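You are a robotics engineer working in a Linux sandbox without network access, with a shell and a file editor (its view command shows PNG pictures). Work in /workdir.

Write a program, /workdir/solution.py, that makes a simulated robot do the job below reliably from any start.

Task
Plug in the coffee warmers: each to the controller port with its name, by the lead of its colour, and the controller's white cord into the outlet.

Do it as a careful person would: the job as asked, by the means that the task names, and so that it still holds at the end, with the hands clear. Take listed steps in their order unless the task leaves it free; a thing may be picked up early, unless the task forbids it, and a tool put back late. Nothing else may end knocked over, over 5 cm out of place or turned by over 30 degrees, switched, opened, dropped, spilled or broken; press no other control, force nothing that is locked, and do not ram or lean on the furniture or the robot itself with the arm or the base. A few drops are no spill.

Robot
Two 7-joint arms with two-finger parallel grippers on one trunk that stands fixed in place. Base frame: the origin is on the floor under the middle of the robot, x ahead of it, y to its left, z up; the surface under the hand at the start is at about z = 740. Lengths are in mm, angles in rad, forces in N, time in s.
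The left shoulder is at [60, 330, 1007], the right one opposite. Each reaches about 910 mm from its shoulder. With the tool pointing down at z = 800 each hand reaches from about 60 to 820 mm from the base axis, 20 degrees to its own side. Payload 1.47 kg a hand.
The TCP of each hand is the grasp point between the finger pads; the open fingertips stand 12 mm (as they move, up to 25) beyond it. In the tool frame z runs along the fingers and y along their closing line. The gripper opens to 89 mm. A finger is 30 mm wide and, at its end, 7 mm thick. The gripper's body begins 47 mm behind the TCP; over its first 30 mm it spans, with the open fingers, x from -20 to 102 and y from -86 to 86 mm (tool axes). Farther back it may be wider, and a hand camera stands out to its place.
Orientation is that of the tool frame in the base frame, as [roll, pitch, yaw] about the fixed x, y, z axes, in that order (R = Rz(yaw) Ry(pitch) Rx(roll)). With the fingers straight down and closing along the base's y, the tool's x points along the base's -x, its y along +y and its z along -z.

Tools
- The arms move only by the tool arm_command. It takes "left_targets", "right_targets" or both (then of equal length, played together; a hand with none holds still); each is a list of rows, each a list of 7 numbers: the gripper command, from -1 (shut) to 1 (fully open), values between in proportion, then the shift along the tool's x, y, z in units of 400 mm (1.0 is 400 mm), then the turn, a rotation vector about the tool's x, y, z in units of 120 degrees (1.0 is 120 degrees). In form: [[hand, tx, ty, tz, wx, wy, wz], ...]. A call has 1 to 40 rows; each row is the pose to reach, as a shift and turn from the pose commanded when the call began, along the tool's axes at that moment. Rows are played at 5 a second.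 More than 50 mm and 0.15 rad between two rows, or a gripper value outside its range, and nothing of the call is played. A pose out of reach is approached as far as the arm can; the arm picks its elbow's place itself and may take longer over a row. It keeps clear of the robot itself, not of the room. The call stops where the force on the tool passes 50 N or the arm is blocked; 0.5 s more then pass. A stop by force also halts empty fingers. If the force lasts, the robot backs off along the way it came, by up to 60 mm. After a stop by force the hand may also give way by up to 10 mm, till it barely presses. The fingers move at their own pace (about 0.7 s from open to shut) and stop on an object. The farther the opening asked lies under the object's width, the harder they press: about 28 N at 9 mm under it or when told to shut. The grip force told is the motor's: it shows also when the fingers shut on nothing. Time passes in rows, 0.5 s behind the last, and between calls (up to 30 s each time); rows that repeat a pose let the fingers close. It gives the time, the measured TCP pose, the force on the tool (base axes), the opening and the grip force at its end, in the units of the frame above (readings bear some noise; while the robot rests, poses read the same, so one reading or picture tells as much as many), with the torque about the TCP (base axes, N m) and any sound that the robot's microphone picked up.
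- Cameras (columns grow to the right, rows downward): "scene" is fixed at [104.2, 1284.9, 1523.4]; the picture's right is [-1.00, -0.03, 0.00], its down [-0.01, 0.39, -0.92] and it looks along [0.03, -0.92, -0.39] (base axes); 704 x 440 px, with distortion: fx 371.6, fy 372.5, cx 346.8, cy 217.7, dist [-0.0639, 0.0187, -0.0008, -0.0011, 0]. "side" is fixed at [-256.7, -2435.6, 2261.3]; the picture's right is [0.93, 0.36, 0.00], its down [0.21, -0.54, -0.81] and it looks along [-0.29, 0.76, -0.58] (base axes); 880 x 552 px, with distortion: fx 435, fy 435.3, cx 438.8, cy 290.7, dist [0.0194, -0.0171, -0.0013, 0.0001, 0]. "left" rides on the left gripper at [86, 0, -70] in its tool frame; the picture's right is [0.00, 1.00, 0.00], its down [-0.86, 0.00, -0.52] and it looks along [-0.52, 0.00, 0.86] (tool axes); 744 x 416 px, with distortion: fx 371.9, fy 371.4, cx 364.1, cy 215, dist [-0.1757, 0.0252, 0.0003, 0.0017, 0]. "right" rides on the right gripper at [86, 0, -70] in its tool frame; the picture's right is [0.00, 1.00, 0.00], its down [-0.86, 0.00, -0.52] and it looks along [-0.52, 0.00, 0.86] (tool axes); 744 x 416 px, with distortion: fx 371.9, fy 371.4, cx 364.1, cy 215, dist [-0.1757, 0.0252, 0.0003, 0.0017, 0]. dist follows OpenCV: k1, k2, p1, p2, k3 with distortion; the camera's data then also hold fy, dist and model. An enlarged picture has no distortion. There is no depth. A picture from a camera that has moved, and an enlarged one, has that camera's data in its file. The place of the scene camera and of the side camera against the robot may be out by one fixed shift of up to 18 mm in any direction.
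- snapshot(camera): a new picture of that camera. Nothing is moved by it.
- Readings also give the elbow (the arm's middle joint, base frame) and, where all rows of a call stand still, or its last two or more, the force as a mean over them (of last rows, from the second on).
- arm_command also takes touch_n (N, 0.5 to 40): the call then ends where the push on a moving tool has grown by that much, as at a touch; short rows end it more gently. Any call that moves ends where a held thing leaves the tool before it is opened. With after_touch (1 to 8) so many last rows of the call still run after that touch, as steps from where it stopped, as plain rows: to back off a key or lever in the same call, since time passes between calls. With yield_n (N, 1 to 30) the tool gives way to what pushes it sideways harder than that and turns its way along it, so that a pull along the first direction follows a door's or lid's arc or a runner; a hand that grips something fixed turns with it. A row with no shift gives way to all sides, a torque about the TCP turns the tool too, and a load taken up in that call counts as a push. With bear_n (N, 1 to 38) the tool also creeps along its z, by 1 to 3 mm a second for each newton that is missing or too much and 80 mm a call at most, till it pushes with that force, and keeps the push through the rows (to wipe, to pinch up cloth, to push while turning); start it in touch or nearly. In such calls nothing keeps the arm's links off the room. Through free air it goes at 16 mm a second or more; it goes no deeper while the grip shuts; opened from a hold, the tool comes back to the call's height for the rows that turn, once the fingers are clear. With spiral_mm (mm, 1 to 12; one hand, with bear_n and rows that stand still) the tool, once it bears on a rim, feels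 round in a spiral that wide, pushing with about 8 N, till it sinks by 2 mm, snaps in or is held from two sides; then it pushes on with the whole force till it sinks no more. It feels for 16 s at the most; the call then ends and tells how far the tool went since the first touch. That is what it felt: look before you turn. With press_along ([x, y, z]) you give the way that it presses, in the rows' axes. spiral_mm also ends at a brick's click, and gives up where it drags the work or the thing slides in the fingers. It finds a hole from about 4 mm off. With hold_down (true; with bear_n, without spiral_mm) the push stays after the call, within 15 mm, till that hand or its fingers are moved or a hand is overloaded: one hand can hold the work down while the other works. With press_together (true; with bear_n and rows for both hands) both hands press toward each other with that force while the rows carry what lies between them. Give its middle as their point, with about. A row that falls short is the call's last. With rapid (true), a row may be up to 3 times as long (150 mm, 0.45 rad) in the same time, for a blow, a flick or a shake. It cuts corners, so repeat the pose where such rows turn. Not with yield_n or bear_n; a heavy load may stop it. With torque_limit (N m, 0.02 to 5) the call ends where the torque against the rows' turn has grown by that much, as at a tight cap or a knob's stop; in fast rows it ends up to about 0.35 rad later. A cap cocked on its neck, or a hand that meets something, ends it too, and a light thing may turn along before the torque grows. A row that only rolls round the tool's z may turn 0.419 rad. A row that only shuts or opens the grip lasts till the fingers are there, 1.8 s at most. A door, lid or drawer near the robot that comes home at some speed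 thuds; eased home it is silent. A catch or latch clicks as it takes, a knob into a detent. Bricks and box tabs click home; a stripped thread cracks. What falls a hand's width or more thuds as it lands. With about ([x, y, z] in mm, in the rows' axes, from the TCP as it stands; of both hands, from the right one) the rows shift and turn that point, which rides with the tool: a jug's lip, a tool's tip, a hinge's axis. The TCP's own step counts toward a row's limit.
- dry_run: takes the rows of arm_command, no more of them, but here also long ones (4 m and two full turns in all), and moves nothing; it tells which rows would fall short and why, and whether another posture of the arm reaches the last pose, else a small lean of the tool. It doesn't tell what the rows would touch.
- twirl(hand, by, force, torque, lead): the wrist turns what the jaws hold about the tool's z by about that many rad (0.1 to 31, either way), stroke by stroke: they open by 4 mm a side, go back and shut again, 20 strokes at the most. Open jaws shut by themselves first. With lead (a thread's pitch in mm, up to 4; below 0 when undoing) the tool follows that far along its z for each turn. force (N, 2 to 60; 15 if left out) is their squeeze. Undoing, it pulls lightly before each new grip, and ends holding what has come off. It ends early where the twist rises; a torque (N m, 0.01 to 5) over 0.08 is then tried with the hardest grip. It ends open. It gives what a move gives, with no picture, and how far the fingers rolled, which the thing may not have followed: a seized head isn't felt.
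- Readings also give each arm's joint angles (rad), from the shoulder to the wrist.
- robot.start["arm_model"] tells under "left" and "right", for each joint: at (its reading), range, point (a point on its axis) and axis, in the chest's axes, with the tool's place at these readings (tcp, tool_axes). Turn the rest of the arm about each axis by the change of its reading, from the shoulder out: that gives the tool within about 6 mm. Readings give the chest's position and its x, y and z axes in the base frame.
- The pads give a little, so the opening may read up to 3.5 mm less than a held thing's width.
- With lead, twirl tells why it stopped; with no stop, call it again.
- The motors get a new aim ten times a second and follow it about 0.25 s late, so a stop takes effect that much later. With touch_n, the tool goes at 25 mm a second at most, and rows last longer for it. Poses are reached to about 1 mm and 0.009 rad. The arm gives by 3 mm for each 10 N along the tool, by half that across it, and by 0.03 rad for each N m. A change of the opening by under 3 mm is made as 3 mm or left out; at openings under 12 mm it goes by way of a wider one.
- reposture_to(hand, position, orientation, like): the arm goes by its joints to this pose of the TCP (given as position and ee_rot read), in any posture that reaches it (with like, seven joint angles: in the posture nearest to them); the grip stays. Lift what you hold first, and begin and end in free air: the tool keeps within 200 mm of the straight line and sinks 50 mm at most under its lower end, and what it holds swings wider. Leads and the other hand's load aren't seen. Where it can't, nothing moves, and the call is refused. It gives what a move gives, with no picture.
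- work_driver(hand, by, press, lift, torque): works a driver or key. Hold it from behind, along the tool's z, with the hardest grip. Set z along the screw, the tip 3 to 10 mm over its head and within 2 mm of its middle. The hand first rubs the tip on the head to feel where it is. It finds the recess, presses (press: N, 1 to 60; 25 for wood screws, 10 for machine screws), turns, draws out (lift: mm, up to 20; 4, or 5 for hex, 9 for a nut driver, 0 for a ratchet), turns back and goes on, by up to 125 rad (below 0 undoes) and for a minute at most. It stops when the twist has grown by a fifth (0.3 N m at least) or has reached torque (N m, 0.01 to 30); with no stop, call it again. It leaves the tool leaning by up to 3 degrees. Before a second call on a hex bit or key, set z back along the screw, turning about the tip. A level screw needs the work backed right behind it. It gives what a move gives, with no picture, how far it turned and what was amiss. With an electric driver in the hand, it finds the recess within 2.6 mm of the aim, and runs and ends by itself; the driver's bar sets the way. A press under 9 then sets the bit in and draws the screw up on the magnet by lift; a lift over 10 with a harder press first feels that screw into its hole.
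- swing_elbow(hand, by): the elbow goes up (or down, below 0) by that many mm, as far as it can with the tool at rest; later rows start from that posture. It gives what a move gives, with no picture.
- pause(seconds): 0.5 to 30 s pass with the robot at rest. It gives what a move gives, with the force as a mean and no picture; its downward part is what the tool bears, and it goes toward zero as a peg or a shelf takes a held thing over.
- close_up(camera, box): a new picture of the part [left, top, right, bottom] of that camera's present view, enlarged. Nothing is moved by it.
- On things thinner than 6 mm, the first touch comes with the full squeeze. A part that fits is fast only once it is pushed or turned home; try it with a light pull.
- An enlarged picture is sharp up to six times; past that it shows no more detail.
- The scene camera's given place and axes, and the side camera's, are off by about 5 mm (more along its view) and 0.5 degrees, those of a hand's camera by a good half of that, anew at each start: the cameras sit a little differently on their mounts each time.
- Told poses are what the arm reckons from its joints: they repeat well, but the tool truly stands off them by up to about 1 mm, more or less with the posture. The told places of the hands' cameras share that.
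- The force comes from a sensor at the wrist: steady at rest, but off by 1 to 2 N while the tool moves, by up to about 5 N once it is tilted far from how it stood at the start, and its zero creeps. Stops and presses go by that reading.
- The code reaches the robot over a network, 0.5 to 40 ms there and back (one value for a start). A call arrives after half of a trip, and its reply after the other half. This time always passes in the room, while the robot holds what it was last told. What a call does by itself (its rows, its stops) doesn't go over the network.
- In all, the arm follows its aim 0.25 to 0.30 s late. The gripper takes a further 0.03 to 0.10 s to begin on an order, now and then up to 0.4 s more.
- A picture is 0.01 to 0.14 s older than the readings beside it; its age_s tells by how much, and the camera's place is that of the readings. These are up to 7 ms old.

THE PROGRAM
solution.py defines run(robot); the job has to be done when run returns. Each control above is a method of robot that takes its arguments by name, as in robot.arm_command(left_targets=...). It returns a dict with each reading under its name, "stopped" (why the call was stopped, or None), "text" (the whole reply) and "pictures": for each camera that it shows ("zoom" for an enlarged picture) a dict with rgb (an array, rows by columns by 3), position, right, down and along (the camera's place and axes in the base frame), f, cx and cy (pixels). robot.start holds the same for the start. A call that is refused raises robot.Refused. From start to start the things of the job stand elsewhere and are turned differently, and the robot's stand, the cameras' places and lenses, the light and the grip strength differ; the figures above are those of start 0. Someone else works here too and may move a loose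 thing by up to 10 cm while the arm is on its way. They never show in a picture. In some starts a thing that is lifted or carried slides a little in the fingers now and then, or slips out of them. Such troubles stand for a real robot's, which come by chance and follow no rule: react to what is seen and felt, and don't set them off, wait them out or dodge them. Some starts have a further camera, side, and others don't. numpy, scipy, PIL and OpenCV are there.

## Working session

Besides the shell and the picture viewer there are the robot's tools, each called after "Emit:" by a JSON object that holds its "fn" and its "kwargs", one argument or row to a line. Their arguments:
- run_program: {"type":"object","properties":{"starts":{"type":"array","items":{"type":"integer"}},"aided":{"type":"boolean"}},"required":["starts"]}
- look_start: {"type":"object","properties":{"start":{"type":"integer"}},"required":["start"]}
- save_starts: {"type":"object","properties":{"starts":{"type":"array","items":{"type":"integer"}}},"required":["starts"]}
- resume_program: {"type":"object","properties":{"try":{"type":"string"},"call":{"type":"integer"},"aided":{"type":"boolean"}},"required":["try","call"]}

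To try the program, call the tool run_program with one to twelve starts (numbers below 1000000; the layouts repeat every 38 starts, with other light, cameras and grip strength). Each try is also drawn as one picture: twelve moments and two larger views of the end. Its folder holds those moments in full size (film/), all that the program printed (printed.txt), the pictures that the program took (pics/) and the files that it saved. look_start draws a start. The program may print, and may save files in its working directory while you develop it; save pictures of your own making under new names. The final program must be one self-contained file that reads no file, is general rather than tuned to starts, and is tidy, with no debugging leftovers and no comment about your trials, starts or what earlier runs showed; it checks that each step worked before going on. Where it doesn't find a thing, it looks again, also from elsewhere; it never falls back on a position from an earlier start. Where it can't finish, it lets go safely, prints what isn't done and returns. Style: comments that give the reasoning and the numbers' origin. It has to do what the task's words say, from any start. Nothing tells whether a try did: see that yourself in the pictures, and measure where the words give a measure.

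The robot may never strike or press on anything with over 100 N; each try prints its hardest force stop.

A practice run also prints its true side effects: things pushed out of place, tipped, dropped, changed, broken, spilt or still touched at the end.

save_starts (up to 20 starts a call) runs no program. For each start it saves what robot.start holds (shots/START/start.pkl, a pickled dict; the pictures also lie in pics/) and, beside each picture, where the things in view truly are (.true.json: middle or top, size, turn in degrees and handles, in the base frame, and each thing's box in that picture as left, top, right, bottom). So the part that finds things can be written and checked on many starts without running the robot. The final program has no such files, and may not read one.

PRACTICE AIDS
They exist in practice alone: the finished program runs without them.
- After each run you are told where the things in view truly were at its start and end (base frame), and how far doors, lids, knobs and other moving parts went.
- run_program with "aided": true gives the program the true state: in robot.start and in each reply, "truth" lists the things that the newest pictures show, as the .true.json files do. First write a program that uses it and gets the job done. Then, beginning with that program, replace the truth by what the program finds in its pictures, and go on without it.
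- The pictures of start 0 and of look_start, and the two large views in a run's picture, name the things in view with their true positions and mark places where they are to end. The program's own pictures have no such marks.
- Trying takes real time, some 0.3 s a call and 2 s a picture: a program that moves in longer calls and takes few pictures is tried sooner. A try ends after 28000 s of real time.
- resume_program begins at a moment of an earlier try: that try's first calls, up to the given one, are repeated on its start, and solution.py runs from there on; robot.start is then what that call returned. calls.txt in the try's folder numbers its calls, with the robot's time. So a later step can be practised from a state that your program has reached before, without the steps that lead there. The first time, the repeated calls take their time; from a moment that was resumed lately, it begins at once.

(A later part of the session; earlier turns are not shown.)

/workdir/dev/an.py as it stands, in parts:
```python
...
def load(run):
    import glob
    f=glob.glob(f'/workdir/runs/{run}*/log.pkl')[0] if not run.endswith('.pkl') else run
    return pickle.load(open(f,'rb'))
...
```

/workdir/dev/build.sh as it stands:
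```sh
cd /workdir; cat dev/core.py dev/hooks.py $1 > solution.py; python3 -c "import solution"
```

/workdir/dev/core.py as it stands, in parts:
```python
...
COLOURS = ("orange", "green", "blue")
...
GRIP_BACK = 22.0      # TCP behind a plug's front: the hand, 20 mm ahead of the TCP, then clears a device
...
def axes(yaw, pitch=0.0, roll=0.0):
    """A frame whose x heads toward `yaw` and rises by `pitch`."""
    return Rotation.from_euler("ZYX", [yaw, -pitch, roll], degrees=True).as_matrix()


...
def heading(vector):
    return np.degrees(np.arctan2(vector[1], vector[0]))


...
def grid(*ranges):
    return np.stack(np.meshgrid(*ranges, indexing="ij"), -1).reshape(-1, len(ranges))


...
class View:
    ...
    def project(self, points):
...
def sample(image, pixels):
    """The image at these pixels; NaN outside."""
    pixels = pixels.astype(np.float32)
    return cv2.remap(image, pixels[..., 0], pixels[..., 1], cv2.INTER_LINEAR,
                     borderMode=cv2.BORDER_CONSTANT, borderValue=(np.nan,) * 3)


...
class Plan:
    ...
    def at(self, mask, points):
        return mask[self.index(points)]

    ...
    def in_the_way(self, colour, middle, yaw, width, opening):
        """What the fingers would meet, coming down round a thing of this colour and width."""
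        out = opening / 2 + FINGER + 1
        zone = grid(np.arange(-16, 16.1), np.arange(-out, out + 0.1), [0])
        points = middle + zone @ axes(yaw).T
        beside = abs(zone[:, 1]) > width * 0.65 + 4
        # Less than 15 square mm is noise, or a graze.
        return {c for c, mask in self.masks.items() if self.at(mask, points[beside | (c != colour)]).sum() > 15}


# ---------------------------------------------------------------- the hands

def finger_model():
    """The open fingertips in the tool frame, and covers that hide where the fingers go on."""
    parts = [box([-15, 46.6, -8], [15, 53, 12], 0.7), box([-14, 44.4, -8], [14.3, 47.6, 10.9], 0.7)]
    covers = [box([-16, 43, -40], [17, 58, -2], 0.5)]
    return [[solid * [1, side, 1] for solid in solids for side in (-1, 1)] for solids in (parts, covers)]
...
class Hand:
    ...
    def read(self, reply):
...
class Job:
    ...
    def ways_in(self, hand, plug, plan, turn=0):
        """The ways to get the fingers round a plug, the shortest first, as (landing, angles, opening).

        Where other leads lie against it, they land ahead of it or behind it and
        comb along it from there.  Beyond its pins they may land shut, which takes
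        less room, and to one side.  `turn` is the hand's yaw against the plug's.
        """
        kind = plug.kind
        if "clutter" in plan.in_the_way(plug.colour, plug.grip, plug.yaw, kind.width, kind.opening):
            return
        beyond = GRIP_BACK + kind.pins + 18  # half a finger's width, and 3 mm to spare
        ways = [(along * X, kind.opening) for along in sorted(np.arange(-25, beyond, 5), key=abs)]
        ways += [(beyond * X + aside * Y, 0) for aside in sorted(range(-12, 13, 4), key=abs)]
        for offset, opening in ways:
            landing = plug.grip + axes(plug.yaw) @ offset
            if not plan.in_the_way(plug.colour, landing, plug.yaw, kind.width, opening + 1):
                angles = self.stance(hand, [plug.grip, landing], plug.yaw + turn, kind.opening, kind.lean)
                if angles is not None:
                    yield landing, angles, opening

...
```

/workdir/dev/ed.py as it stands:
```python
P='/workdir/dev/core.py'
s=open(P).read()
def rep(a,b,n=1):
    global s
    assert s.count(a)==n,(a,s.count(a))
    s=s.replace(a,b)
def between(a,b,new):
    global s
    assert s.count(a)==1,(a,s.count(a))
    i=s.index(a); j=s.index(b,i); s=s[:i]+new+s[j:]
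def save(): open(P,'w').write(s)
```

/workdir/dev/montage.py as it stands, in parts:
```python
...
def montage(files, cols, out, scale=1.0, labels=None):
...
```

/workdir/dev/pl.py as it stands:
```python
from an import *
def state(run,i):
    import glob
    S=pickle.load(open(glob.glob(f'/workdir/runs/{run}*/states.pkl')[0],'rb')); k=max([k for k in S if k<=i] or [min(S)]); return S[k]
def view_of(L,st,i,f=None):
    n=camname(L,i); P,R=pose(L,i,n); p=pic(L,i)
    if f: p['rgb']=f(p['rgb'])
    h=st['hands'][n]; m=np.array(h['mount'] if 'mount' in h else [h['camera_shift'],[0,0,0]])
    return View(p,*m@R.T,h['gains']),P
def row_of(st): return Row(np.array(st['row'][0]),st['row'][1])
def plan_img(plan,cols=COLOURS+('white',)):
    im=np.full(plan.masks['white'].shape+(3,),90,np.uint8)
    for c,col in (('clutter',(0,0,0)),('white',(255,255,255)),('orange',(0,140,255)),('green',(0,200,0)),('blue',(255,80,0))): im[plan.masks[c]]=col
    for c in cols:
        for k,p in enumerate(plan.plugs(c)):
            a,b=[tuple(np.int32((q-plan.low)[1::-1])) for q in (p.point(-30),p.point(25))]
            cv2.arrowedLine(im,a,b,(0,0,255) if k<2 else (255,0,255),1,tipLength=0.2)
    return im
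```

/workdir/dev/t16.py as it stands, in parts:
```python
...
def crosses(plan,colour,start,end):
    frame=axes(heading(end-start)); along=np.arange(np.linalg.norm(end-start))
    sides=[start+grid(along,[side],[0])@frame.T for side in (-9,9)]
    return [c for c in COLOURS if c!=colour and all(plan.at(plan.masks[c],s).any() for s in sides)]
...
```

View /workdir/view/b.png

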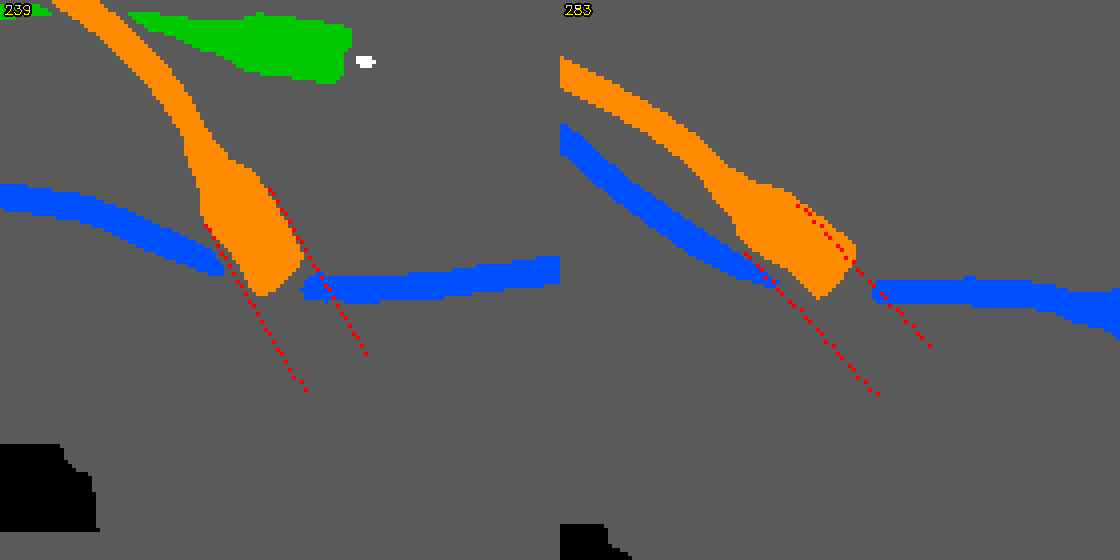

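```bash
cd /workdir; sed -i 's/sides=\[start+grid(along,\[side\],\[0\])@frame.T for side in (-9,9)\]/sides=[start+grid(along,side*np.arange(7,16),[0])@frame.T for side in (-1,1)]/' dev/t16.py; dev/py dev/t16.py | cut -c1-110
```

```text
029_start80 196 blue 40. -0. [] [] | [behind 206] [ 1.4 -0.2  1.   0.6] strength 0.43
029_start82 74 orange 50. 12. [] [] | [behind 84] [-0.1  0.4  0.7  1. ] strength 0.48
029_start82 157 blue 49. -0. [] [] | [behind 167] [-0.4  0.5  0.6  1.2] strength 0.42
029_start82 204 orange 50. 4. [] [] | [behind 214] [-1.8  0.5 -0.  -2.1] strength 0.35
029_start82 287 green 50. 12. [] [] | [behind 297] [-0.2  0.1  0.6 -1. ] strength 0.44
029_start86 56 green 50. 0. [] [] | [behind 66] [1.8 0.3 0.9 0.5] strength 0.42
029_start94 191 blue 50. -0. [] [] | [behind 201] [ 2.8  0.4  0.8 -1.8] strength 0.48
033_start118 156 blue 35. -0. [] [] | [behind 166] [-0.9 -0.3  6.3 23.1] strength 0.41
033_start118 224 blue 25. 0. [] [] | [behind 234] [-0.5 -0.1  0.2  0.1] strength 0.44
033_start120 75 orange 49. 12. [] [] | [behind 85] [ 1.  -0.   1.1  1. ] strength 0.51
033_start121 231 blue 35. -0. [] [] | [behind 241] [1.  0.  0.6 0.4] strength 0.43
033_start121 275 orange 49. -0. [] [] | [behind 285] [2.  0.2 0.  0.6] strength 0.46
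033_start124 57 green 50. -0. [] [] | [behind 67] [ 2.5  0.2  1.3 -0.1] strength 0.45
033_start131 72 green 50. 12. [] [] | [behind 82] [0.2 0.6 1.4 0.1] strength 0.41
033_start132 241 blue 49. 0. [] [] | [behind 251] [ 0.9 -0.2  0.5  0.7] strength 0.49
036_start156 196 blue 40. -0. [] [] | [behind 206] [ 1.  -0.1  0.2 -0.1] strength 0.43
036_start159 281 blue 45. 0. [] [] | [behind 291] [ 0.2 -0.   0.8 -1. ] strength 0.43
036_start159 327 orange 45. -0. [] [] | [inject 335] drop in move 3 at [616. 243. 820.]
036_start164 239 orange 49. 0. ['blue'] ['blue'] | setback: the fingers shut to 0.0 mm on the orange plug
036_start164 259 green 50. 0. [] [] | [inject 266] drop in move 2 at [557. 225. 812.]
036_start164 283 orange 49. -8. ['blue'] ['blue'] | setback: the fingers shut to 0.0 mm on the orange plug
036_start164 303 orange 50. 8. [] [] | [behind 313] [0.9 0.1 0.4 0.7] strength 0.44
036_start169 74 green 50. 12. [] [] | [inject 83] drop in move 4 at [634. -42. 811.]
036_start170 212 blue 50. -0. [] [] | [inject 220] drop in move 3 at [620. 300. 819.]
```

```bash
cd /workdir; cat > /tmp/e.py <<'E'
from ed import *
rep('''        return {c for c, mask in self.masks.items() if self.at(mask, points[beside | (c != colour)]).sum() > 15}
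''','''        return {c for c, mask in self.masks.items() if self.at(mask, points[beside | (c != colour)]).sum() > 15}

    def crossed(self, plug, point):
        """Whether another lead runs between a plug and a point ahead of it, and so shows on both sides."""
        way = point - plug.grip
        sides = [plug.grip + grid(np.arange(np.linalg.norm(way)), side * np.arange(7, 16), [0]) @ axes(heading(way)).T
                 for side in (-1, 1)]
        return any(all(self.at(self.masks[c], side).any() for side in sides) for c in COLOURS if c != plug.colour)
''')
rep('''            landing = plug.grip + axes(plug.yaw) @ offset
            if not plan''','''            landing = plug.grip + axes(plug.yaw) @ offset
            if offset[0] > GRIP_BACK and plan.crossed(plug, landing):
                continue  # that cord would be combed against the plug's front and push it away
            if not plan''')
save()
E
dev/py /tmp/e.py; dev/py dev/resume.py 036_start164 224
```

```text
036_start164 224
```

Emit:
{"fn": "resume_program", "kwargs": {
  "try": "036_start164",
  "call": 224
}}

```text
start 164: the program ran to its end; ended at 612 s after 218 calls; force stops 0; side effects: none; picture: runs/037_start164/film.png
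truly, at the start (base frame, mm): green lead middle [571.0, 25.0, 743.0]; green plug middle [575.0, 336.0, 746.0], turned 180.0 degrees; green plug middle [564.0, -287.0, 746.0], turned -173.0 degrees; orange lead middle [543.0, 104.0, 743.0]; orange plug middle [557.0, 418.0, 746.0], turned -12.0 degrees; orange plug middle [534.0, -210.0, 746.0], turned 179.0 degrees; blue lead middle [656.0, 63.0, 743.0]; blue plug middle [676.0, 374.0, 746.0], turned -11.0 degrees; blue plug middle [638.0, -248.0, 746.0], turned 180.0 degrees; white mains cord middle [626.0, -383.0, 746.0]; white mains plug middle [608.0, -464.0, 754.0], turned -90.0 degrees
truly, at the end (base frame, mm): green lead middle [585.0, 68.0, 756.0]; green plug middle [685.0, 325.0, 780.0], turned -90.0 degrees; green plug middle [685.0, -142.0, 780.0], turned 124.0 degrees; orange lead middle [595.0, -14.0, 758.0]; orange plug middle [684.0, 166.0, 779.0], turned -91.0 degrees; orange plug middle [685.0, -277.0, 780.0], turned -132.0 degrees; blue lead middle [587.0, -17.0, 755.0]; blue plug middle [685.0, 5.0, 780.0], turned -49.0 degrees; blue plug middle [685.0, -210.0, 779.0], turned -169.0 degrees; white mains cord middle [649.0, -364.0, 769.0]; white mains plug middle [688.0, -425.0, 809.0], turned -90.0 degrees
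    [draw_out 229] orange 
all seven plugs are in
[cpu] 11 pics 36
```

```bash
cd /workdir; head -40 runs/037_start164/trace.txt | cut -c1-150; dev/py dev/resume.py 036_start164 268 dev/short.py; cat dev/short.py
```

```text
[call 224]
      rank orange gap 91 y 227 yaw 31 [0, 1, 0, 0, 0, 15]
      rank green gap 130 y 233 yaw 82 [0, 1, 0, 1, 1, 0]
      rank blue gap 70 y 345 yaw 89 [0, 1, 0, 1, 0, 0]
    [lying 229] [627.3 240.8 745.8] yaw 32.6 pitch -0.0 met 0.97 [0.93, 0.49, 0.97, 0.35] 
    [touch 240] 0.2 angles [56.6  0.  -0. ]
    [lay_down 244] 
    [draw_out 229] orange 
[call 248]
      rank orange gap 197 y 238 yaw 42 [0, 1, 0, 1, 0, 0]
      rank green gap 138 y 223 yaw 64 [0, 1, 0, 1, 1, 0]
      rank blue gap 71 y 345 yaw 88 [0, 1, 0, 1, 0, 0]
    [lying 253] [628.1 368.7 745.1] yaw 88.2 pitch -0.4 met 0.91 [0.9, 0.91, 0.82, 0.26] 
    [lying 257] [629.7 368.1 745.5] yaw 88.7 pitch -2.5 met 0.99 [0.99, 0.99, 0.51, 0.48, 0.98, 0.96, 0.6, 0.27] 
    [touch 263] 0.2 angles [88.7  0.  -0. ]
    [behind 269] [1.6 0.2 1.7 3.5] strength 0.42 
    held at [-22.7   0.2  18. ] pitch 3.5
    push 6.9/-1 7.0/3 7.8/7 8.6/9 10.2/9 12.2/9*(-0.2,-0.7) 12.6/14 12.4/-0
    [behind 284] [ 2.3 -0.8 -0.3 -2.1] strength 0.41 
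    standoff the warmer's HOT WATER port 1.3
[call 284]
      rank orange gap 197 y 240 yaw 44 [0, 1, 0, 1, 0, 0]
      rank green gap 140 y 216 yaw 67 [0, 1, 0, 1, 0, 0]
    [lying 289] [518.1 257.  745.8] yaw 43.2 pitch 2.1 met 0.98 [0.98, 0.97, 0.84, 0.27] 
    [lying 293] [519.3 256.5 746.4] yaw 42.1 pitch -2.4 met 1.00 [1.0, 1.0, 0.54, 0.43, 1.0, 1.0, 0.99, 0.27] 
    [touch 299] 0.1 angles [42.1  0.  -0. ]
    [behind 305] [ 1.   0.1 -0.1 -1.4] strength 0.43 
    held at [-22.7   0.1  18.9] pitch -1.4
    push 3.9/-2 3.8/2 4.6/6 5.7/10 6.3/12 6.9/16 7.7/19 10.0/16*(-0.1,-1.1) 11.6/18 11.7/23 11.8/28 11.2/7 11.1/-0
    [behind 323] [ 1.2 -0.1 -0.2 -0.3] strength 0.43 
    standoff the warmer's DECAF port 2.2
[call 323]
      rank green gap 138 y 221 yaw 80 [0, 1, 0, 1, 0, 0]
    [lying 328] [565.4 243.4 745.5] yaw 81.7 pitch 1.1 met 0.84 [0.84, 0.67, 0.79, 0.28] 
    [lying 332] [567.2 242.1 745.4] yaw 81.1 pitch -2.4 met 1.00 [1.0, 0.99, 0.48, 0.47, 0.99, 0.98, 0.48, 0.39] 
    [touch 337] 0.1 angles [81.1  0.  -0. ]
    [behind 343] [ 0.5 -0.2  0.9  0.1] strength 0.37 
    held at [-22.8  -0.2  18.6] pitch 0.1
    push 1.8/-0 3.2/1 4.7/3 5.5/6 6.6/8 7.6/11 9.9/10 11.5/12*(-0.7,-0.3) 11.6/18 11.6/24 11.4/2
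    [behind 361] [ 2.6 -1.  -0.2 -1.9] strength 0.39 
036_start164 268

def _short(s):
    s.fill()
    print('all seven (short)' if all(k.filled for k in s.sockets) else 'not done (short)')
Job.run = _short
```

Emit:
{"fn": "resume_program", "kwargs": {
  "try": "036_start164",
  "call": 268
}}

```text
start 164: the program ran to its end; ended at 544 s after 119 calls; force stops 0; side effects: none; picture: runs/038_start164/film.png
truly, at the start (base frame, mm): green lead middle [571.0, 25.0, 743.0]; green plug middle [575.0, 336.0, 746.0], turned 180.0 degrees; green plug middle [564.0, -287.0, 746.0], turned -173.0 degrees; orange lead middle [543.0, 104.0, 743.0]; orange plug middle [557.0, 418.0, 746.0], turned -12.0 degrees; orange plug middle [534.0, -210.0, 746.0], turned 179.0 degrees; blue lead middle [656.0, 63.0, 743.0]; blue plug middle [676.0, 374.0, 746.0], turned -11.0 degrees; blue plug middle [638.0, -248.0, 746.0], turned 180.0 degrees; white mains cord middle [626.0, -383.0, 746.0]; white mains plug middle [608.0, -464.0, 754.0], turned -90.0 degrees
truly, at the end (base frame, mm): green lead middle [597.0, 62.0, 766.0]; green plug middle [685.0, 325.0, 780.0], turned -69.0 degrees; green plug middle [685.0, -142.0, 780.0], turned 119.0 degrees; orange lead middle [598.0, -15.0, 764.0]; orange plug middle [685.0, 165.0, 780.0], turned -154.0 degrees; orange plug middle [685.0, -277.0, 780.0], turned -134.0 degrees; blue lead middle [601.0, -11.0, 759.0]; blue plug middle [685.0, 5.0, 780.0], turned -42.0 degrees; blue plug middle [685.0, -210.0, 779.0], turned -171.0 degrees; white mains cord middle [626.0, -383.0, 746.0]; white mains plug middle [608.0, -464.0, 754.0], turned -90.0 degrees
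all seven (short)
[cpu] 6 pics 18
```

```bash
cd /workdir; grep -c setback runs/038_start164/trace.txt; grep -n "crossed" dev/core.py; dev/py dev/resume.py 029_start88 252 dev/short.py; grep -n "unplug\|setback\|\[call" runs/030_start88/trace.txt | head -20
```

```text
0
547:    def crossed(self, plug, point):
933:            if offset[0] > GRIP_BACK and plan.crossed(plug, landing):
029_start88 252
1:[call 170]
16:[call 220]
28:[call 262]
35:    [unplug 271] green 
36:[call 283]
48:[call 323]
```

Emit:
{"fn": "resume_program", "kwargs": {
  "try": "029_start88",
  "call": 252
}}

```text
start 88: the program ran to its end; ended at 504 s after 107 calls; force stops 0; side effects: none; picture: runs/039_start88/film.png
truly, at the start (base frame, mm): green lead middle [571.0, 25.0, 743.0]; green plug middle [575.0, 336.0, 746.0], turned 180.0 degrees; green plug middle [564.0, -287.0, 746.0], turned -173.0 degrees; orange lead middle [543.0, 104.0, 743.0]; orange plug middle [557.0, 418.0, 746.0], turned -12.0 degrees; orange plug middle [534.0, -210.0, 746.0], turned 179.0 degrees; blue lead middle [656.0, 63.0, 743.0]; blue plug middle [676.0, 374.0, 746.0], turned -11.0 degrees; blue plug middle [638.0, -248.0, 746.0], turned 180.0 degrees; white mains cord middle [626.0, -383.0, 746.0]; white mains plug middle [608.0, -464.0, 754.0], turned -90.0 degrees
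truly, at the end (base frame, mm): green lead middle [588.0, 66.0, 755.0]; green plug middle [685.0, 325.0, 780.0], turned -49.0 degrees; green plug middle [685.0, -142.0, 780.0], turned -149.0 degrees; orange lead middle [587.0, -42.0, 753.0]; orange plug middle [685.0, 165.0, 780.0], turned -123.0 degrees; orange plug middle [685.0, -277.0, 780.0], turned -148.0 degrees; blue lead middle [542.0, -68.0, 753.0]; blue plug middle [685.0, 5.0, 780.0], turned -75.0 degrees; blue plug middle [685.0, -210.0, 780.0], turned 97.0 degrees; white mains cord middle [626.0, -383.0, 746.0]; white mains plug middle [608.0, -464.0, 754.0], turned -90.0 degrees
    [take_seated 265] 
    [unplug 261] green 
    [comb 329] orange [40.  0.] open 19.0
all seven (short)
[cpu] 6 pics 18
```

```bash
cd /workdir; cp dev/core.py dev/core_040.py; sh dev/build.sh; grep -c inject solution.py; awk 'length>120' dev/core.py
```

```text
1
```

Emit:
{"fn": "run_program", "kwargs": {
  "starts": [158,304,305,306,307,308,309,310,311,312,313,314]
}}

```text
start 158: the program ran to its end; ended at 581 s after 425 calls; force stops 0; side effects: none; picture: runs/040_start158/film.png
truly, at the start (base frame, mm): green lead middle [462.0, 86.0, 743.0]; green plug middle [521.0, 394.0, 746.0], turned -13.0 degrees; green plug middle [403.0, -223.0, 746.0], turned 174.0 degrees; orange lead middle [552.0, 253.0, 744.0]; orange plug middle [517.0, 570.0, 746.0], turned 53.0 degrees; orange plug middle [597.0, -56.0, 746.0], turned 85.0 degrees; blue lead middle [573.0, 153.0, 743.0]; blue plug middle [563.0, 466.0, 746.0], turned 122.0 degrees; blue plug middle [594.0, -156.0, 746.0], turned 168.0 degrees; white mains cord middle [580.0, -246.0, 746.0]; white mains plug middle [574.0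, -292.0, 754.0], turned -85.0 degrees
truly, at the end (base frame, mm): green lead middle [520.0, 191.0, 756.0]; green plug middle [635.0, 425.0, 780.0], turned -18.0 degrees; green plug middle [635.0, -42.0, 780.0], turned 159.0 degrees; orange lead middle [520.0, 42.0, 754.0]; orange plug middle [635.0, 265.0, 780.0], turned -143.0 degrees; orange plug middle [635.0, -178.0, 780.0], turned -156.0 degrees; blue lead middle [501.0, 47.0, 753.0]; blue plug middle [635.0, 105.0, 780.0], turned -73.0 degrees; blue plug middle [635.0, -110.0, 780.0], turned -150.0 degrees; white mains cord middle [599.0, -267.0, 770.0]; white mains plug middle [637.0, -325.0, 809.0], turned -90.0 degrees; red knob middle [485.0, -535.0, 754.0], turned -90.0 degrees; catch pan middle [597.0, -475.0, 751.0], turned -90.0 degrees; black chute middle [505.0, -615.0, 759.0], turned -90.0 degrees
    [hook 48] orange 
    [draw_out 70] blue 
    [comb 185] orange [49. -8.] open 0
    [comb 232] orange [50.  0.] open 0
all seven plugs are in
[cpu] 19 pics 74

start 304: the program ran to its end; ended at 478 s after 358 calls; force stops 0; side effects: none; picture: runs/040_start304/film.png
truly, at the start (base frame, mm): green lead middle [573.0, 193.0, 743.0]; green plug middle [573.0, 507.0, 746.0], turned -6.0 degrees; green plug middle [573.0, -121.0, 746.0], turned -172.0 degrees; orange lead middle [445.0, 160.0, 743.0]; orange plug middle [473.0, 474.0, 746.0], turned -20.0 degrees; orange plug middle [419.0, -155.0, 746.0], turned 177.0 degrees; blue lead middle [626.0, 155.0, 743.0]; blue plug middle [647.0, 466.0, 746.0], turned -12.0 degrees; blue plug middle [607.0, -156.0, 746.0], turned 180.0 degrees; white mains cord middle [625.0, -221.0, 746.0]; white mains plug middle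 [608.0, -289.0, 754.0], turned -86.0 degrees
truly, at the end (base frame, mm): green lead middle [573.0, 228.0, 756.0]; green plug middle [685.0, 475.0, 780.0], turned -129.0 degrees; green plug middle [685.0, 8.0, 780.0], turned -121.0 degrees; orange lead middle [562.0, 98.0, 758.0]; orange plug middle [685.0, 315.0, 780.0], turned 7.0 degrees; orange plug middle [685.0, -128.0, 780.0], turned -138.0 degrees; blue lead middle [557.0, 106.0, 754.0]; blue plug middle [685.0, 155.0, 780.0], turned 85.0 degrees; blue plug middle [685.0, -60.0, 780.0], turned -126.0 degrees; white mains cord middle [649.0, -214.0, 769.0]; white mains plug middle [687.0, -275.0, 809.0], turned -90.0 degrees; red knob middle [535.0, -485.0, 754.0], turned -90.0 degrees; black chute middle [555.0, -565.0, 759.0], turned -90.0 degrees; catch pan middle [647.0, -425.0, 751.0], turned -90.0 degrees
all seven plugs are in
[cpu] 18 pics 67

start 305: the program ran to its end; ended at 489 s after 367 calls; force stops 0; side effects: none; picture: runs/040_start305/film.png
truly, at the start (base frame, mm): green lead middle [401.0, 154.0, 743.0]; green plug middle [435.0, 465.0, 746.0], turned -9.0 degrees; green plug middle [367.0, -158.0, 746.0], turned 178.0 degrees; orange lead middle [496.0, 274.0, 743.0]; orange plug middle [501.0, 590.0, 746.0], turned -16.0 degrees; orange plug middle [493.0, -42.0, 746.0], turned -179.0 degrees; blue lead middle [538.0, 250.0, 743.0]; blue plug middle [541.0, 562.0, 746.0], turned -8.0 degrees; blue plug middle [535.0, -61.0, 746.0], turned -177.0 degrees; white mains cord middle [580.0, -148.0, 746.0]; white mains plug middle [574.0, -201.0, 754.0], turned -89.0 degrees
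truly, at the end (base frame, mm): green lead middle [520.0, 289.0, 755.0]; green plug middle [635.0, 525.0, 780.0], turned 82.0 degrees; green plug middle [635.0, 58.0, 780.0], turned -122.0 degrees; orange lead middle [511.0, 141.0, 756.0]; orange plug middle [635.0, 365.0, 780.0], turned -54.0 degrees; orange plug middle [635.0, -78.0, 780.0], turned -159.0 degrees; blue lead middle [504.0, 155.0, 753.0]; blue plug middle [635.0, 205.0, 780.0], turned -42.0 degrees; blue plug middle [635.0, -10.0, 780.0], turned 163.0 degrees; white mains cord middle [599.0, -167.0, 770.0]; white mains plug middle [638.0, -225.0, 809.0], turned -90.0 degrees; red knob middle [485.0, -435.0, 754.0], turned -90.0 degrees; black chute middle [505.0, -515.0, 759.0], turned -90.0 degrees; catch pan middle [598.0, -375.0, 751.0], turned -90.0 degrees; wheel housing middle [605.0, -515.0, 760.0], turned -90.0 degrees; clear hopper middle [746.0, -375.0, 793.0], turned -90.0 degrees
all seven plugs are in
[cpu] 18 pics 67

start 306: the program ran to its end; ended at 589 s after 433 calls; force stops 0; side effects: none; picture: runs/040_start306/film.png
truly, at the start (base frame, mm): green lead middle [609.0, 222.0, 743.0]; green plug middle [605.0, 535.0, 746.0], turned -2.0 degrees; green plug middle [614.0, -92.0, 746.0], turned -175.0 degrees; orange lead middle [471.0, 231.0, 743.0]; orange plug middle [450.0, 546.0, 746.0], turned -11.0 degrees; orange plug middle [494.0, -84.0, 746.0], turned -174.0 degrees; blue lead middle [567.0, 179.0, 743.0]; blue plug middle [573.0, 491.0, 746.0], turned -9.0 degrees; blue plug middle [562.0, -133.0, 746.0], turned -178.0 degrees; white mains cord middle [572.0, -214.0, 746.0]; white mains plug middle [544.0, -277.0, 754.0], turned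 -86.0 degrees
truly, at the end (base frame, mm): green lead middle [525.0, 237.0, 755.0]; green plug middle [635.0, 475.0, 780.0], turned -86.0 degrees; green plug middle [634.0, 8.0, 779.0], turned 178.0 degrees; orange lead middle [509.0, 94.0, 755.0]; orange plug middle [635.0, 315.0, 780.0], turned -144.0 degrees; orange plug middle [635.0, -128.0, 780.0], turned 134.0 degrees; blue lead middle [515.0, 110.0, 755.0]; blue plug middle [635.0, 155.0, 780.0], turned -73.0 degrees; blue plug middle [635.0, -60.0, 780.0], turned -152.0 degrees; white mains cord middle [600.0, -212.0, 770.0]; white mains plug middle [637.0, -275.0, 809.0], turned -90.0 degrees; red knob middle [485.0, -485.0, 754.0], turned -90.0 degrees; catch pan middle [597.0, -425.0, 751.0], turned -90.0 degrees; black chute middle [505.0, -565.0, 759.0], turned -90.0 degrees; wheel housing middle [605.0, -565.0, 760.0], turned -90.0 degrees
    [hook 48] green 
    [hook 66] green 
    [hook 205] green 
    [draw_out 219] blue 
all seven plugs are in
[cpu] 20 pics 76

start 307: the program ran to its end; ended at 510 s after 377 calls; force stops 0; side effects: none; picture: runs/040_start307/film.png
truly, at the start (base frame, mm): green lead middle [466.0, -4.0, 743.0]; green plug middle [498.0, 308.0, 746.0], turned -8.0 degrees; green plug middle [436.0, -317.0, 746.0], turned 179.0 degrees; orange lead middle [564.0, 103.0, 743.0]; orange plug middle [538.0, 418.0, 746.0], turned -11.0 degrees; orange plug middle [591.0, -212.0, 746.0], turned -173.0 degrees; blue lead middle [644.0, 142.0, 743.0]; blue plug middle [658.0, 453.0, 746.0], turned -10.0 degrees; blue plug middle [631.0, -169.0, 746.0], turned -179.0 degrees; white mains cord middle [624.0, -331.0, 746.0]; white mains plug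 middle [601.0, -414.0, 754.0], turned -93.0 degrees
truly, at the end (base frame, mm): green lead middle [570.0, 140.0, 755.0]; green plug middle [685.0, 375.0, 780.0], turned 17.0 degrees; green plug middle [685.0, -92.0, 780.0], turned -154.0 degrees; orange lead middle [561.0, -8.0, 755.0]; orange plug middle [685.0, 215.0, 780.0], turned -26.0 degrees; orange plug middle [685.0, -228.0, 780.0], turned -149.0 degrees; blue lead middle [556.0, 7.0, 753.0]; blue plug middle [685.0, 55.0, 780.0], turned 23.0 degrees; blue plug middle [685.0, -160.0, 780.0], turned -161.0 degrees; white mains cord middle [649.0, -313.0, 769.0]; white mains plug middle [688.0, -375.0, 809.0], turned -90.0 degrees; red knob middle [535.0, -585.0, 754.0], turned -90.0 degrees
    [hook 167] blue 
all seven plugs are in
[cpu] 19 pics 69

start 308: the program ran to its end; ended at 534 s after 390 calls; force stops 0; side effects: none; picture: runs/040_start308/film.png
truly, at the start (base frame, mm): green lead middle [503.0, 92.0, 743.0]; green plug middle [559.0, 401.0, 746.0], turned -12.0 degrees; green plug middle [449.0, -217.0, 746.0], turned 174.0 degrees; orange lead middle [636.0, 274.0, 743.0]; orange plug middle [613.0, 586.0, 746.0], turned -1.0 degrees; orange plug middle [661.0, -37.0, 746.0], turned -13.0 degrees; blue lead middle [617.0, 125.0, 744.0]; blue plug middle [607.0, 435.0, 747.0], turned -2.0 degrees; blue plug middle [631.0, -186.0, 746.0], turned 180.0 degrees; white mains cord middle [621.0, -271.0, 746.0]; white mains plug middle [588.0, -344.0, 754.0], turned -91.0 degrees; red knob middle [535.0, -535.0, 754.0], turned -90.0 degrees
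truly, at the end (base frame, mm): green lead middle [567.0, 186.0, 755.0]; green plug middle [685.0, 425.0, 780.0], turned 47.0 degrees; green plug middle [685.0, -42.0, 779.0], turned -177.0 degrees; orange lead middle [561.0, 49.0, 755.0]; orange plug middle [685.0, 265.0, 780.0], turned -49.0 degrees; orange plug middle [684.0, -177.0, 780.0], turned 125.0 degrees; blue lead middle [559.0, 52.0, 754.0]; blue plug middle [685.0, 105.0, 780.0], turned -17.0 degrees; blue plug middle [685.0, -110.0, 780.0], turned 98.0 degrees; white mains cord middle [650.0, -262.0, 770.0]; white mains plug middle [687.0, -325.0, 809.0], turned -90.0 degrees; red knob middle [535.0, -535.0, 754.0], turned -90.0 degrees; catch pan middle [648.0, -475.0, 751.0], turned -90.0 degrees
    [hook 48] orange 
    [comb 75] orange [-20.   0.] open 19.0
    [comb 156] blue [35.  0.] open 19.0
    [comb 204] blue [40.  0.] open 19.0
all seven plugs are in
[cpu] 18 pics 69

start 309: the program ran to its end; ended at 491 s after 364 calls; force stops 0; side effects: none; picture: runs/040_start309/film.png
truly, at the start (base frame, mm): green lead middle [417.0, 64.0, 743.0]; green plug middle [403.0, 371.0, 746.0], turned -2.0 degrees; green plug middle [421.0, -244.0, 746.0], turned -164.0 degrees; orange lead middle [415.0, 144.0, 743.0]; orange plug middle [477.0, 454.0, 746.0], turned -7.0 degrees; orange plug middle [342.0, -162.0, 746.0], turned 170.0 degrees; blue lead middle [530.0, 134.0, 743.0]; blue plug middle [549.0, 445.0, 746.0], turned -11.0 degrees; blue plug middle [513.0, -178.0, 746.0], turned 180.0 degrees; white mains cord middle [569.0, -259.0, 746.0]; white mains plug middle [529.0, -329.0, 754.0], turned -96.0 degrees; catch pan middle [598.0, -475.0, 751.0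], turned -90.0 degrees; red knob middle [485.0, -535.0, 754.0], turned -90.0 degrees
truly, at the end (base frame, mm): green lead middle [521.0, 187.0, 756.0]; green plug middle [635.0, 425.0, 780.0], turned 31.0 degrees; green plug middle [635.0, -42.0, 780.0], turned -161.0 degrees; orange lead middle [514.0, 55.0, 757.0]; orange plug middle [635.0, 265.0, 780.0], turned -40.0 degrees; orange plug middle [635.0, -177.0, 780.0], turned -133.0 degrees; blue lead middle [500.0, 47.0, 753.0]; blue plug middle [635.0, 105.0, 780.0], turned 61.0 degrees; blue plug middle [635.0, -110.0, 780.0], turned -129.0 degrees; white mains cord middle [600.0, -261.0, 770.0]; white mains plug middle [637.0, -325.0, 809.0], turned -90.0 degrees; red knob middle [485.0, -535.0, 754.0], turned -90.0 degrees; catch pan middle [598.0, -475.0, 751.0], turned -90.0 degrees; black chute middle [505.0, -615.0, 759.0], turned -90.0 degrees
all seven plugs are in
[cpu] 19 pics 67

start 310: the program ran to its end; ended at 605 s after 436 calls; force stops 0; side effects: none; picture: runs/040_start310/film.png
truly, at the start (base frame, mm): green lead middle [462.0, 86.0, 743.0]; green plug middle [521.0, 394.0, 746.0], turned -13.0 degrees; green plug middle [403.0, -222.0, 746.0], turned 174.0 degrees; orange lead middle [552.0, 254.0, 744.0]; orange plug middle [517.0, 570.0, 746.0], turned 53.0 degrees; orange plug middle [597.0, -56.0, 746.0], turned 85.0 degrees; blue lead middle [573.0, 154.0, 743.0]; blue plug middle [563.0, 466.0, 746.0], turned 122.0 degrees; blue plug middle [594.0, -156.0, 746.0], turned 168.0 degrees; white mains cord middle [580.0, -246.0, 746.0]; white mains plug middle [575.0, -291.0, 754.0], turned -85.0 degrees; red knob middle [485.0, -535.0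, 754.0], turned -90.0 degrees; catch pan middle [598.0, -475.0, 751.0], turned -90.0 degrees
truly, at the end (base frame, mm): green lead middle [521.0, 188.0, 756.0]; green plug middle [635.0, 425.0, 780.0], turned 20.0 degrees; green plug middle [635.0, -42.0, 780.0], turned -126.0 degrees; orange lead middle [518.0, 43.0, 757.0]; orange plug middle [635.0, 265.0, 780.0], turned -90.0 degrees; orange plug middle [635.0, -178.0, 780.0], turned 135.0 degrees; blue lead middle [493.0, 39.0, 753.0]; blue plug middle [635.0, 105.0, 780.0], turned -90.0 degrees; blue plug middle [635.0, -110.0, 780.0], turned -134.0 degrees; white mains cord middle [599.0, -267.0, 770.0]; white mains plug middle [638.0, -325.0, 809.0], turned -90.0 degrees; red knob middle [485.0, -535.0, 754.0], turned -90.0 degrees; catch pan middle [598.0, -475.0, 751.0], turned -90.0 degrees; black chute middle [505.0, -615.0, 759.0], turned -90.0 degrees
    [hook 48] orange 
    [draw_out 70] blue 
    [draw_out 177] orange 
    [comb 250] orange [50. -4.] open 0
all seven plugs are in
[cpu] 20 pics 79

start 311: the program ran to its end; ended at 540 s after 392 calls; force stops 0; side effects: none; picture: runs/040_start311/film.png
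truly, at the start (base frame, mm): green lead middle [672.0, 183.0, 743.0]; green plug middle [681.0, 497.0, 746.0], turned -4.0 degrees; green plug middle [663.0, -131.0, 746.0], turned -177.0 degrees; orange lead middle [572.0, 174.0, 743.0]; orange plug middle [613.0, 487.0, 746.0], turned -22.0 degrees; orange plug middle [532.0, -139.0, 746.0], turned 172.0 degrees; blue lead middle [577.0, 61.0, 743.0]; blue plug middle [589.0, 374.0, 746.0], turned 176.0 degrees; blue plug middle [507.0, -244.0, 746.0], turned 130.0 degrees; white mains cord middle [635.0, -298.0, 746.0]; white mains plug middle [639.0, -360.0, 754.0], turned -96.0 degrees
truly, at the end (base frame, mm): green lead middle [574.0, 147.0, 754.0]; green plug middle [685.0, 375.0, 780.0], turned 37.0 degrees; green plug middle [685.0, -92.0, 780.0], turned 98.0 degrees; orange lead middle [561.0, -5.0, 756.0]; orange plug middle [685.0, 215.0, 780.0], turned -69.0 degrees; orange plug middle [685.0, -228.0, 780.0], turned 133.0 degrees; blue lead middle [532.0, -81.0, 752.0]; blue plug middle [685.0, 55.0, 780.0], turned -46.0 degrees; blue plug middle [685.0, -160.0, 780.0], turned -128.0 degrees; white mains cord middle [649.0, -318.0, 768.0]; white mains plug middle [688.0, -375.0, 809.0], turned -90.0 degrees; red knob middle [535.0, -585.0, 754.0], turned -90.0 degrees
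    [hook 48] green 
    [hook 179] green 
    [comb 204] blue [35. -0.] open 19.0
    [comb 248] orange [50.  4.] open 0
all seven plugs are in
[cpu] 19 pics 71

start 312: the program ran to its end; ended at 476 s after 364 calls; force stops 0; side effects: none; picture: runs/040_start312/film.png
truly, at the start (base frame, mm): green lead middle [464.0, -17.0, 743.0]; green plug middle [448.0, 297.0, 746.0], turned 0.0 degrees; green plug middle [480.0, -330.0, 746.0], turned -173.0 degrees; orange lead middle [515.0, -18.0, 743.0]; orange plug middle [483.0, 296.0, 746.0], turned -8.0 degrees; orange plug middle [548.0, -331.0, 747.0], turned -83.0 degrees; blue lead middle [592.0, 84.0, 743.0]; blue plug middle [596.0, 396.0, 746.0], turned -9.0 degrees; blue plug middle [589.0, -228.0, 746.0], turned -178.0 degrees; white mains cord middle [631.0, -311.0, 746.0]; white mains plug middle [631.0, -367.0, 754.0], turned -93.0 degrees
truly, at the end (base frame, mm): green lead middle [570.0, 139.0, 756.0]; green plug middle [685.0, 375.0, 780.0], turned 0.0 degrees; green plug middle [685.0, -92.0, 780.0], turned -159.0 degrees; orange lead middle [562.0, -10.0, 755.0]; orange plug middle [685.0, 215.0, 780.0], turned -25.0 degrees; orange plug middle [685.0, -228.0, 780.0], turned -145.0 degrees; blue lead middle [547.0, -3.0, 752.0]; blue plug middle [685.0, 55.0, 780.0], turned 15.0 degrees; blue plug middle [685.0, -160.0, 780.0], turned -172.0 degrees; white mains cord middle [648.0, -324.0, 770.0]; white mains plug middle [687.0, -375.0, 809.0], turned -90.0 degrees; red knob middle [535.0, -585.0, 754.0], turned -90.0 degrees
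all seven plugs are in
[cpu] 18 pics 67

start 313: the program ran to its end; ended at 486 s after 365 calls; force stops 0; side effects: none; picture: runs/040_start313/film.png
truly, at the start (base frame, mm): green lead middle [397.0, -73.0, 743.0]; green plug middle [435.0, 238.0, 746.0], turned -9.0 degrees; green plug middle [359.0, -385.0, 746.0], turned 177.0 degrees; orange lead middle [466.0, 74.0, 743.0]; orange plug middle [434.0, 389.0, 746.0], turned 135.0 degrees; orange plug middle [475.0, -241.0, 746.0], turned 161.0 degrees; blue lead middle [528.0, 26.0, 743.0]; blue plug middle [539.0, 337.0, 746.0], turned -10.0 degrees; blue plug middle [519.0, -286.0, 746.0], turned 169.0 degrees; white mains cord middle [581.0, -346.0, 746.0]; white mains plug middle [578.0, -387.0, 754.0], turned -84.0 degrees
truly, at the end (base frame, mm): green lead middle [522.0, 90.0, 755.0]; green plug middle [635.0, 325.0, 780.0], turned 46.0 degrees; green plug middle [635.0, -142.0, 780.0], turned -153.0 degrees; orange lead middle [508.0, -58.0, 755.0]; orange plug middle [635.0, 165.0, 780.0], turned -38.0 degrees; orange plug middle [635.0, -278.0, 780.0], turned 169.0 degrees; blue lead middle [516.0, -46.0, 755.0]; blue plug middle [635.0, 5.0, 780.0], turned -49.0 degrees; blue plug middle [635.0, -210.0, 780.0], turned -147.0 degrees; white mains cord middle [599.0, -369.0, 770.0]; white mains plug middle [637.0, -425.0, 809.0], turned -90.0 degrees
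    [comb 178] green [-20.  -0.] open 19.0
all seven plugs are in
[cpu] 18 pics 66

start 314: the program ran to its end; ended at 492 s after 362 calls; force stops 0; side effects: none; picture: runs/040_start314/film.png
truly, at the start (base frame, mm): green lead middle [572.0, 173.0, 744.0]; green plug middle [580.0, 482.0, 746.0], turned -5.0 degrees; green plug middle [572.0, -135.0, 748.0], turned -178.0 degrees; orange lead middle [427.0, 64.0, 743.0]; orange plug middle [478.0, 376.0, 746.0], turned -25.0 degrees; orange plug middle [377.0, -248.0, 746.0], turned 173.0 degrees; blue lead middle [591.0, 37.0, 743.0]; blue plug middle [614.0, 343.0, 746.0], turned -29.0 degrees; blue plug middle [572.0, -271.0, 747.0], turned -91.0 degrees; white mains cord middle [633.0, -265.0, 746.0]; white mains plug middle [637.0, -335.0, 754.0], turned -96.0 degrees
truly, at the end (base frame, mm): green lead middle [572.0, 181.0, 756.0]; green plug middle [685.0, 425.0, 780.0], turned 89.0 degrees; green plug middle [685.0, -42.0, 780.0], turned -159.0 degrees; orange lead middle [559.0, 50.0, 755.0]; orange plug middle [685.0, 265.0, 780.0], turned -175.0 degrees; orange plug middle [685.0, -177.0, 780.0], turned -139.0 degrees; blue lead middle [552.0, 28.0, 753.0]; blue plug middle [685.0, 105.0, 780.0], turned -5.0 degrees; blue plug middle [685.0, -110.0, 780.0], turned 85.0 degrees; white mains cord middle [649.0, -270.0, 768.0]; white mains plug middle [687.0, -325.0, 809.0], turned -90.0 degrees; red knob middle [535.0, -535.0, 754.0], turned -90.0 degrees; catch pan middle [648.0, -475.0, 751.0], turned -90.0 degrees
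    [comb 56] green [49. -0.] open 0
    [comb 139] blue [15. -0.] open 19.0
all seven plugs are in
[cpu] 18 pics 67
```

```bash
cd /workdir; cat > dev/t18.py <<'E'
from pl import *
import glob,os
ims=[];lab=[];done=set()
for d in sorted(glob.glob('/workdir/runs/0[234]*_start*'),reverse=True):
    n=int(d.split('start')[-1]); 
    if n%38 in done or not os.path.exists(d+'/trace.txt') or '[cal]' not in open(d+'/trace.txt').read(): continue
    done.add(n%38)
    L=pickle.load(open(d+'/log.pkl','rb'))[:45]; st=state(os.path.basename(d),0); row=row_of(st)
    y0=min(s[2][1] for s in st['sockets'][:6]); x=row.origin[0]
    ys=np.arange(y0+670,y0-50,-0.5); zs=np.arange(835,745,-0.5)
    P=np.stack(np.broadcast_arrays(x,ys[None],zs[:,None]),-1)
    best=np.full(P.shape[:2],1e9); out=np.zeros(P.shape,np.float32)
    for i,l in enumerate(L):
        if l[0]=='snapshot' and i>7:
            v,p=view_of(L,st,i); rgb=sample(v.rgb,v.project(P)); dist=abs(P[...,1]-v.eye[1]); ok=np.isfinite(rgb[...,0])&(dist<best)
            out[ok]=rgb[ok]; best[ok]=dist[ok]
    ims.append(cv2.cvtColor(out.clip(0,255).astype(np.uint8),cv2.COLOR_RGB2BGR)); lab.append(f'{n%38}')
montage(ims,2,'/workdir/view/b.png',0.62,lab); print(sorted(done))
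E
dev/py dev/t18.py
```

```text
[0, 1, 2, 3, 4, 5, 6, 7, 8, 9, 10, 11, 12, 13, 14, 15, 16, 17, 18, 19]
```

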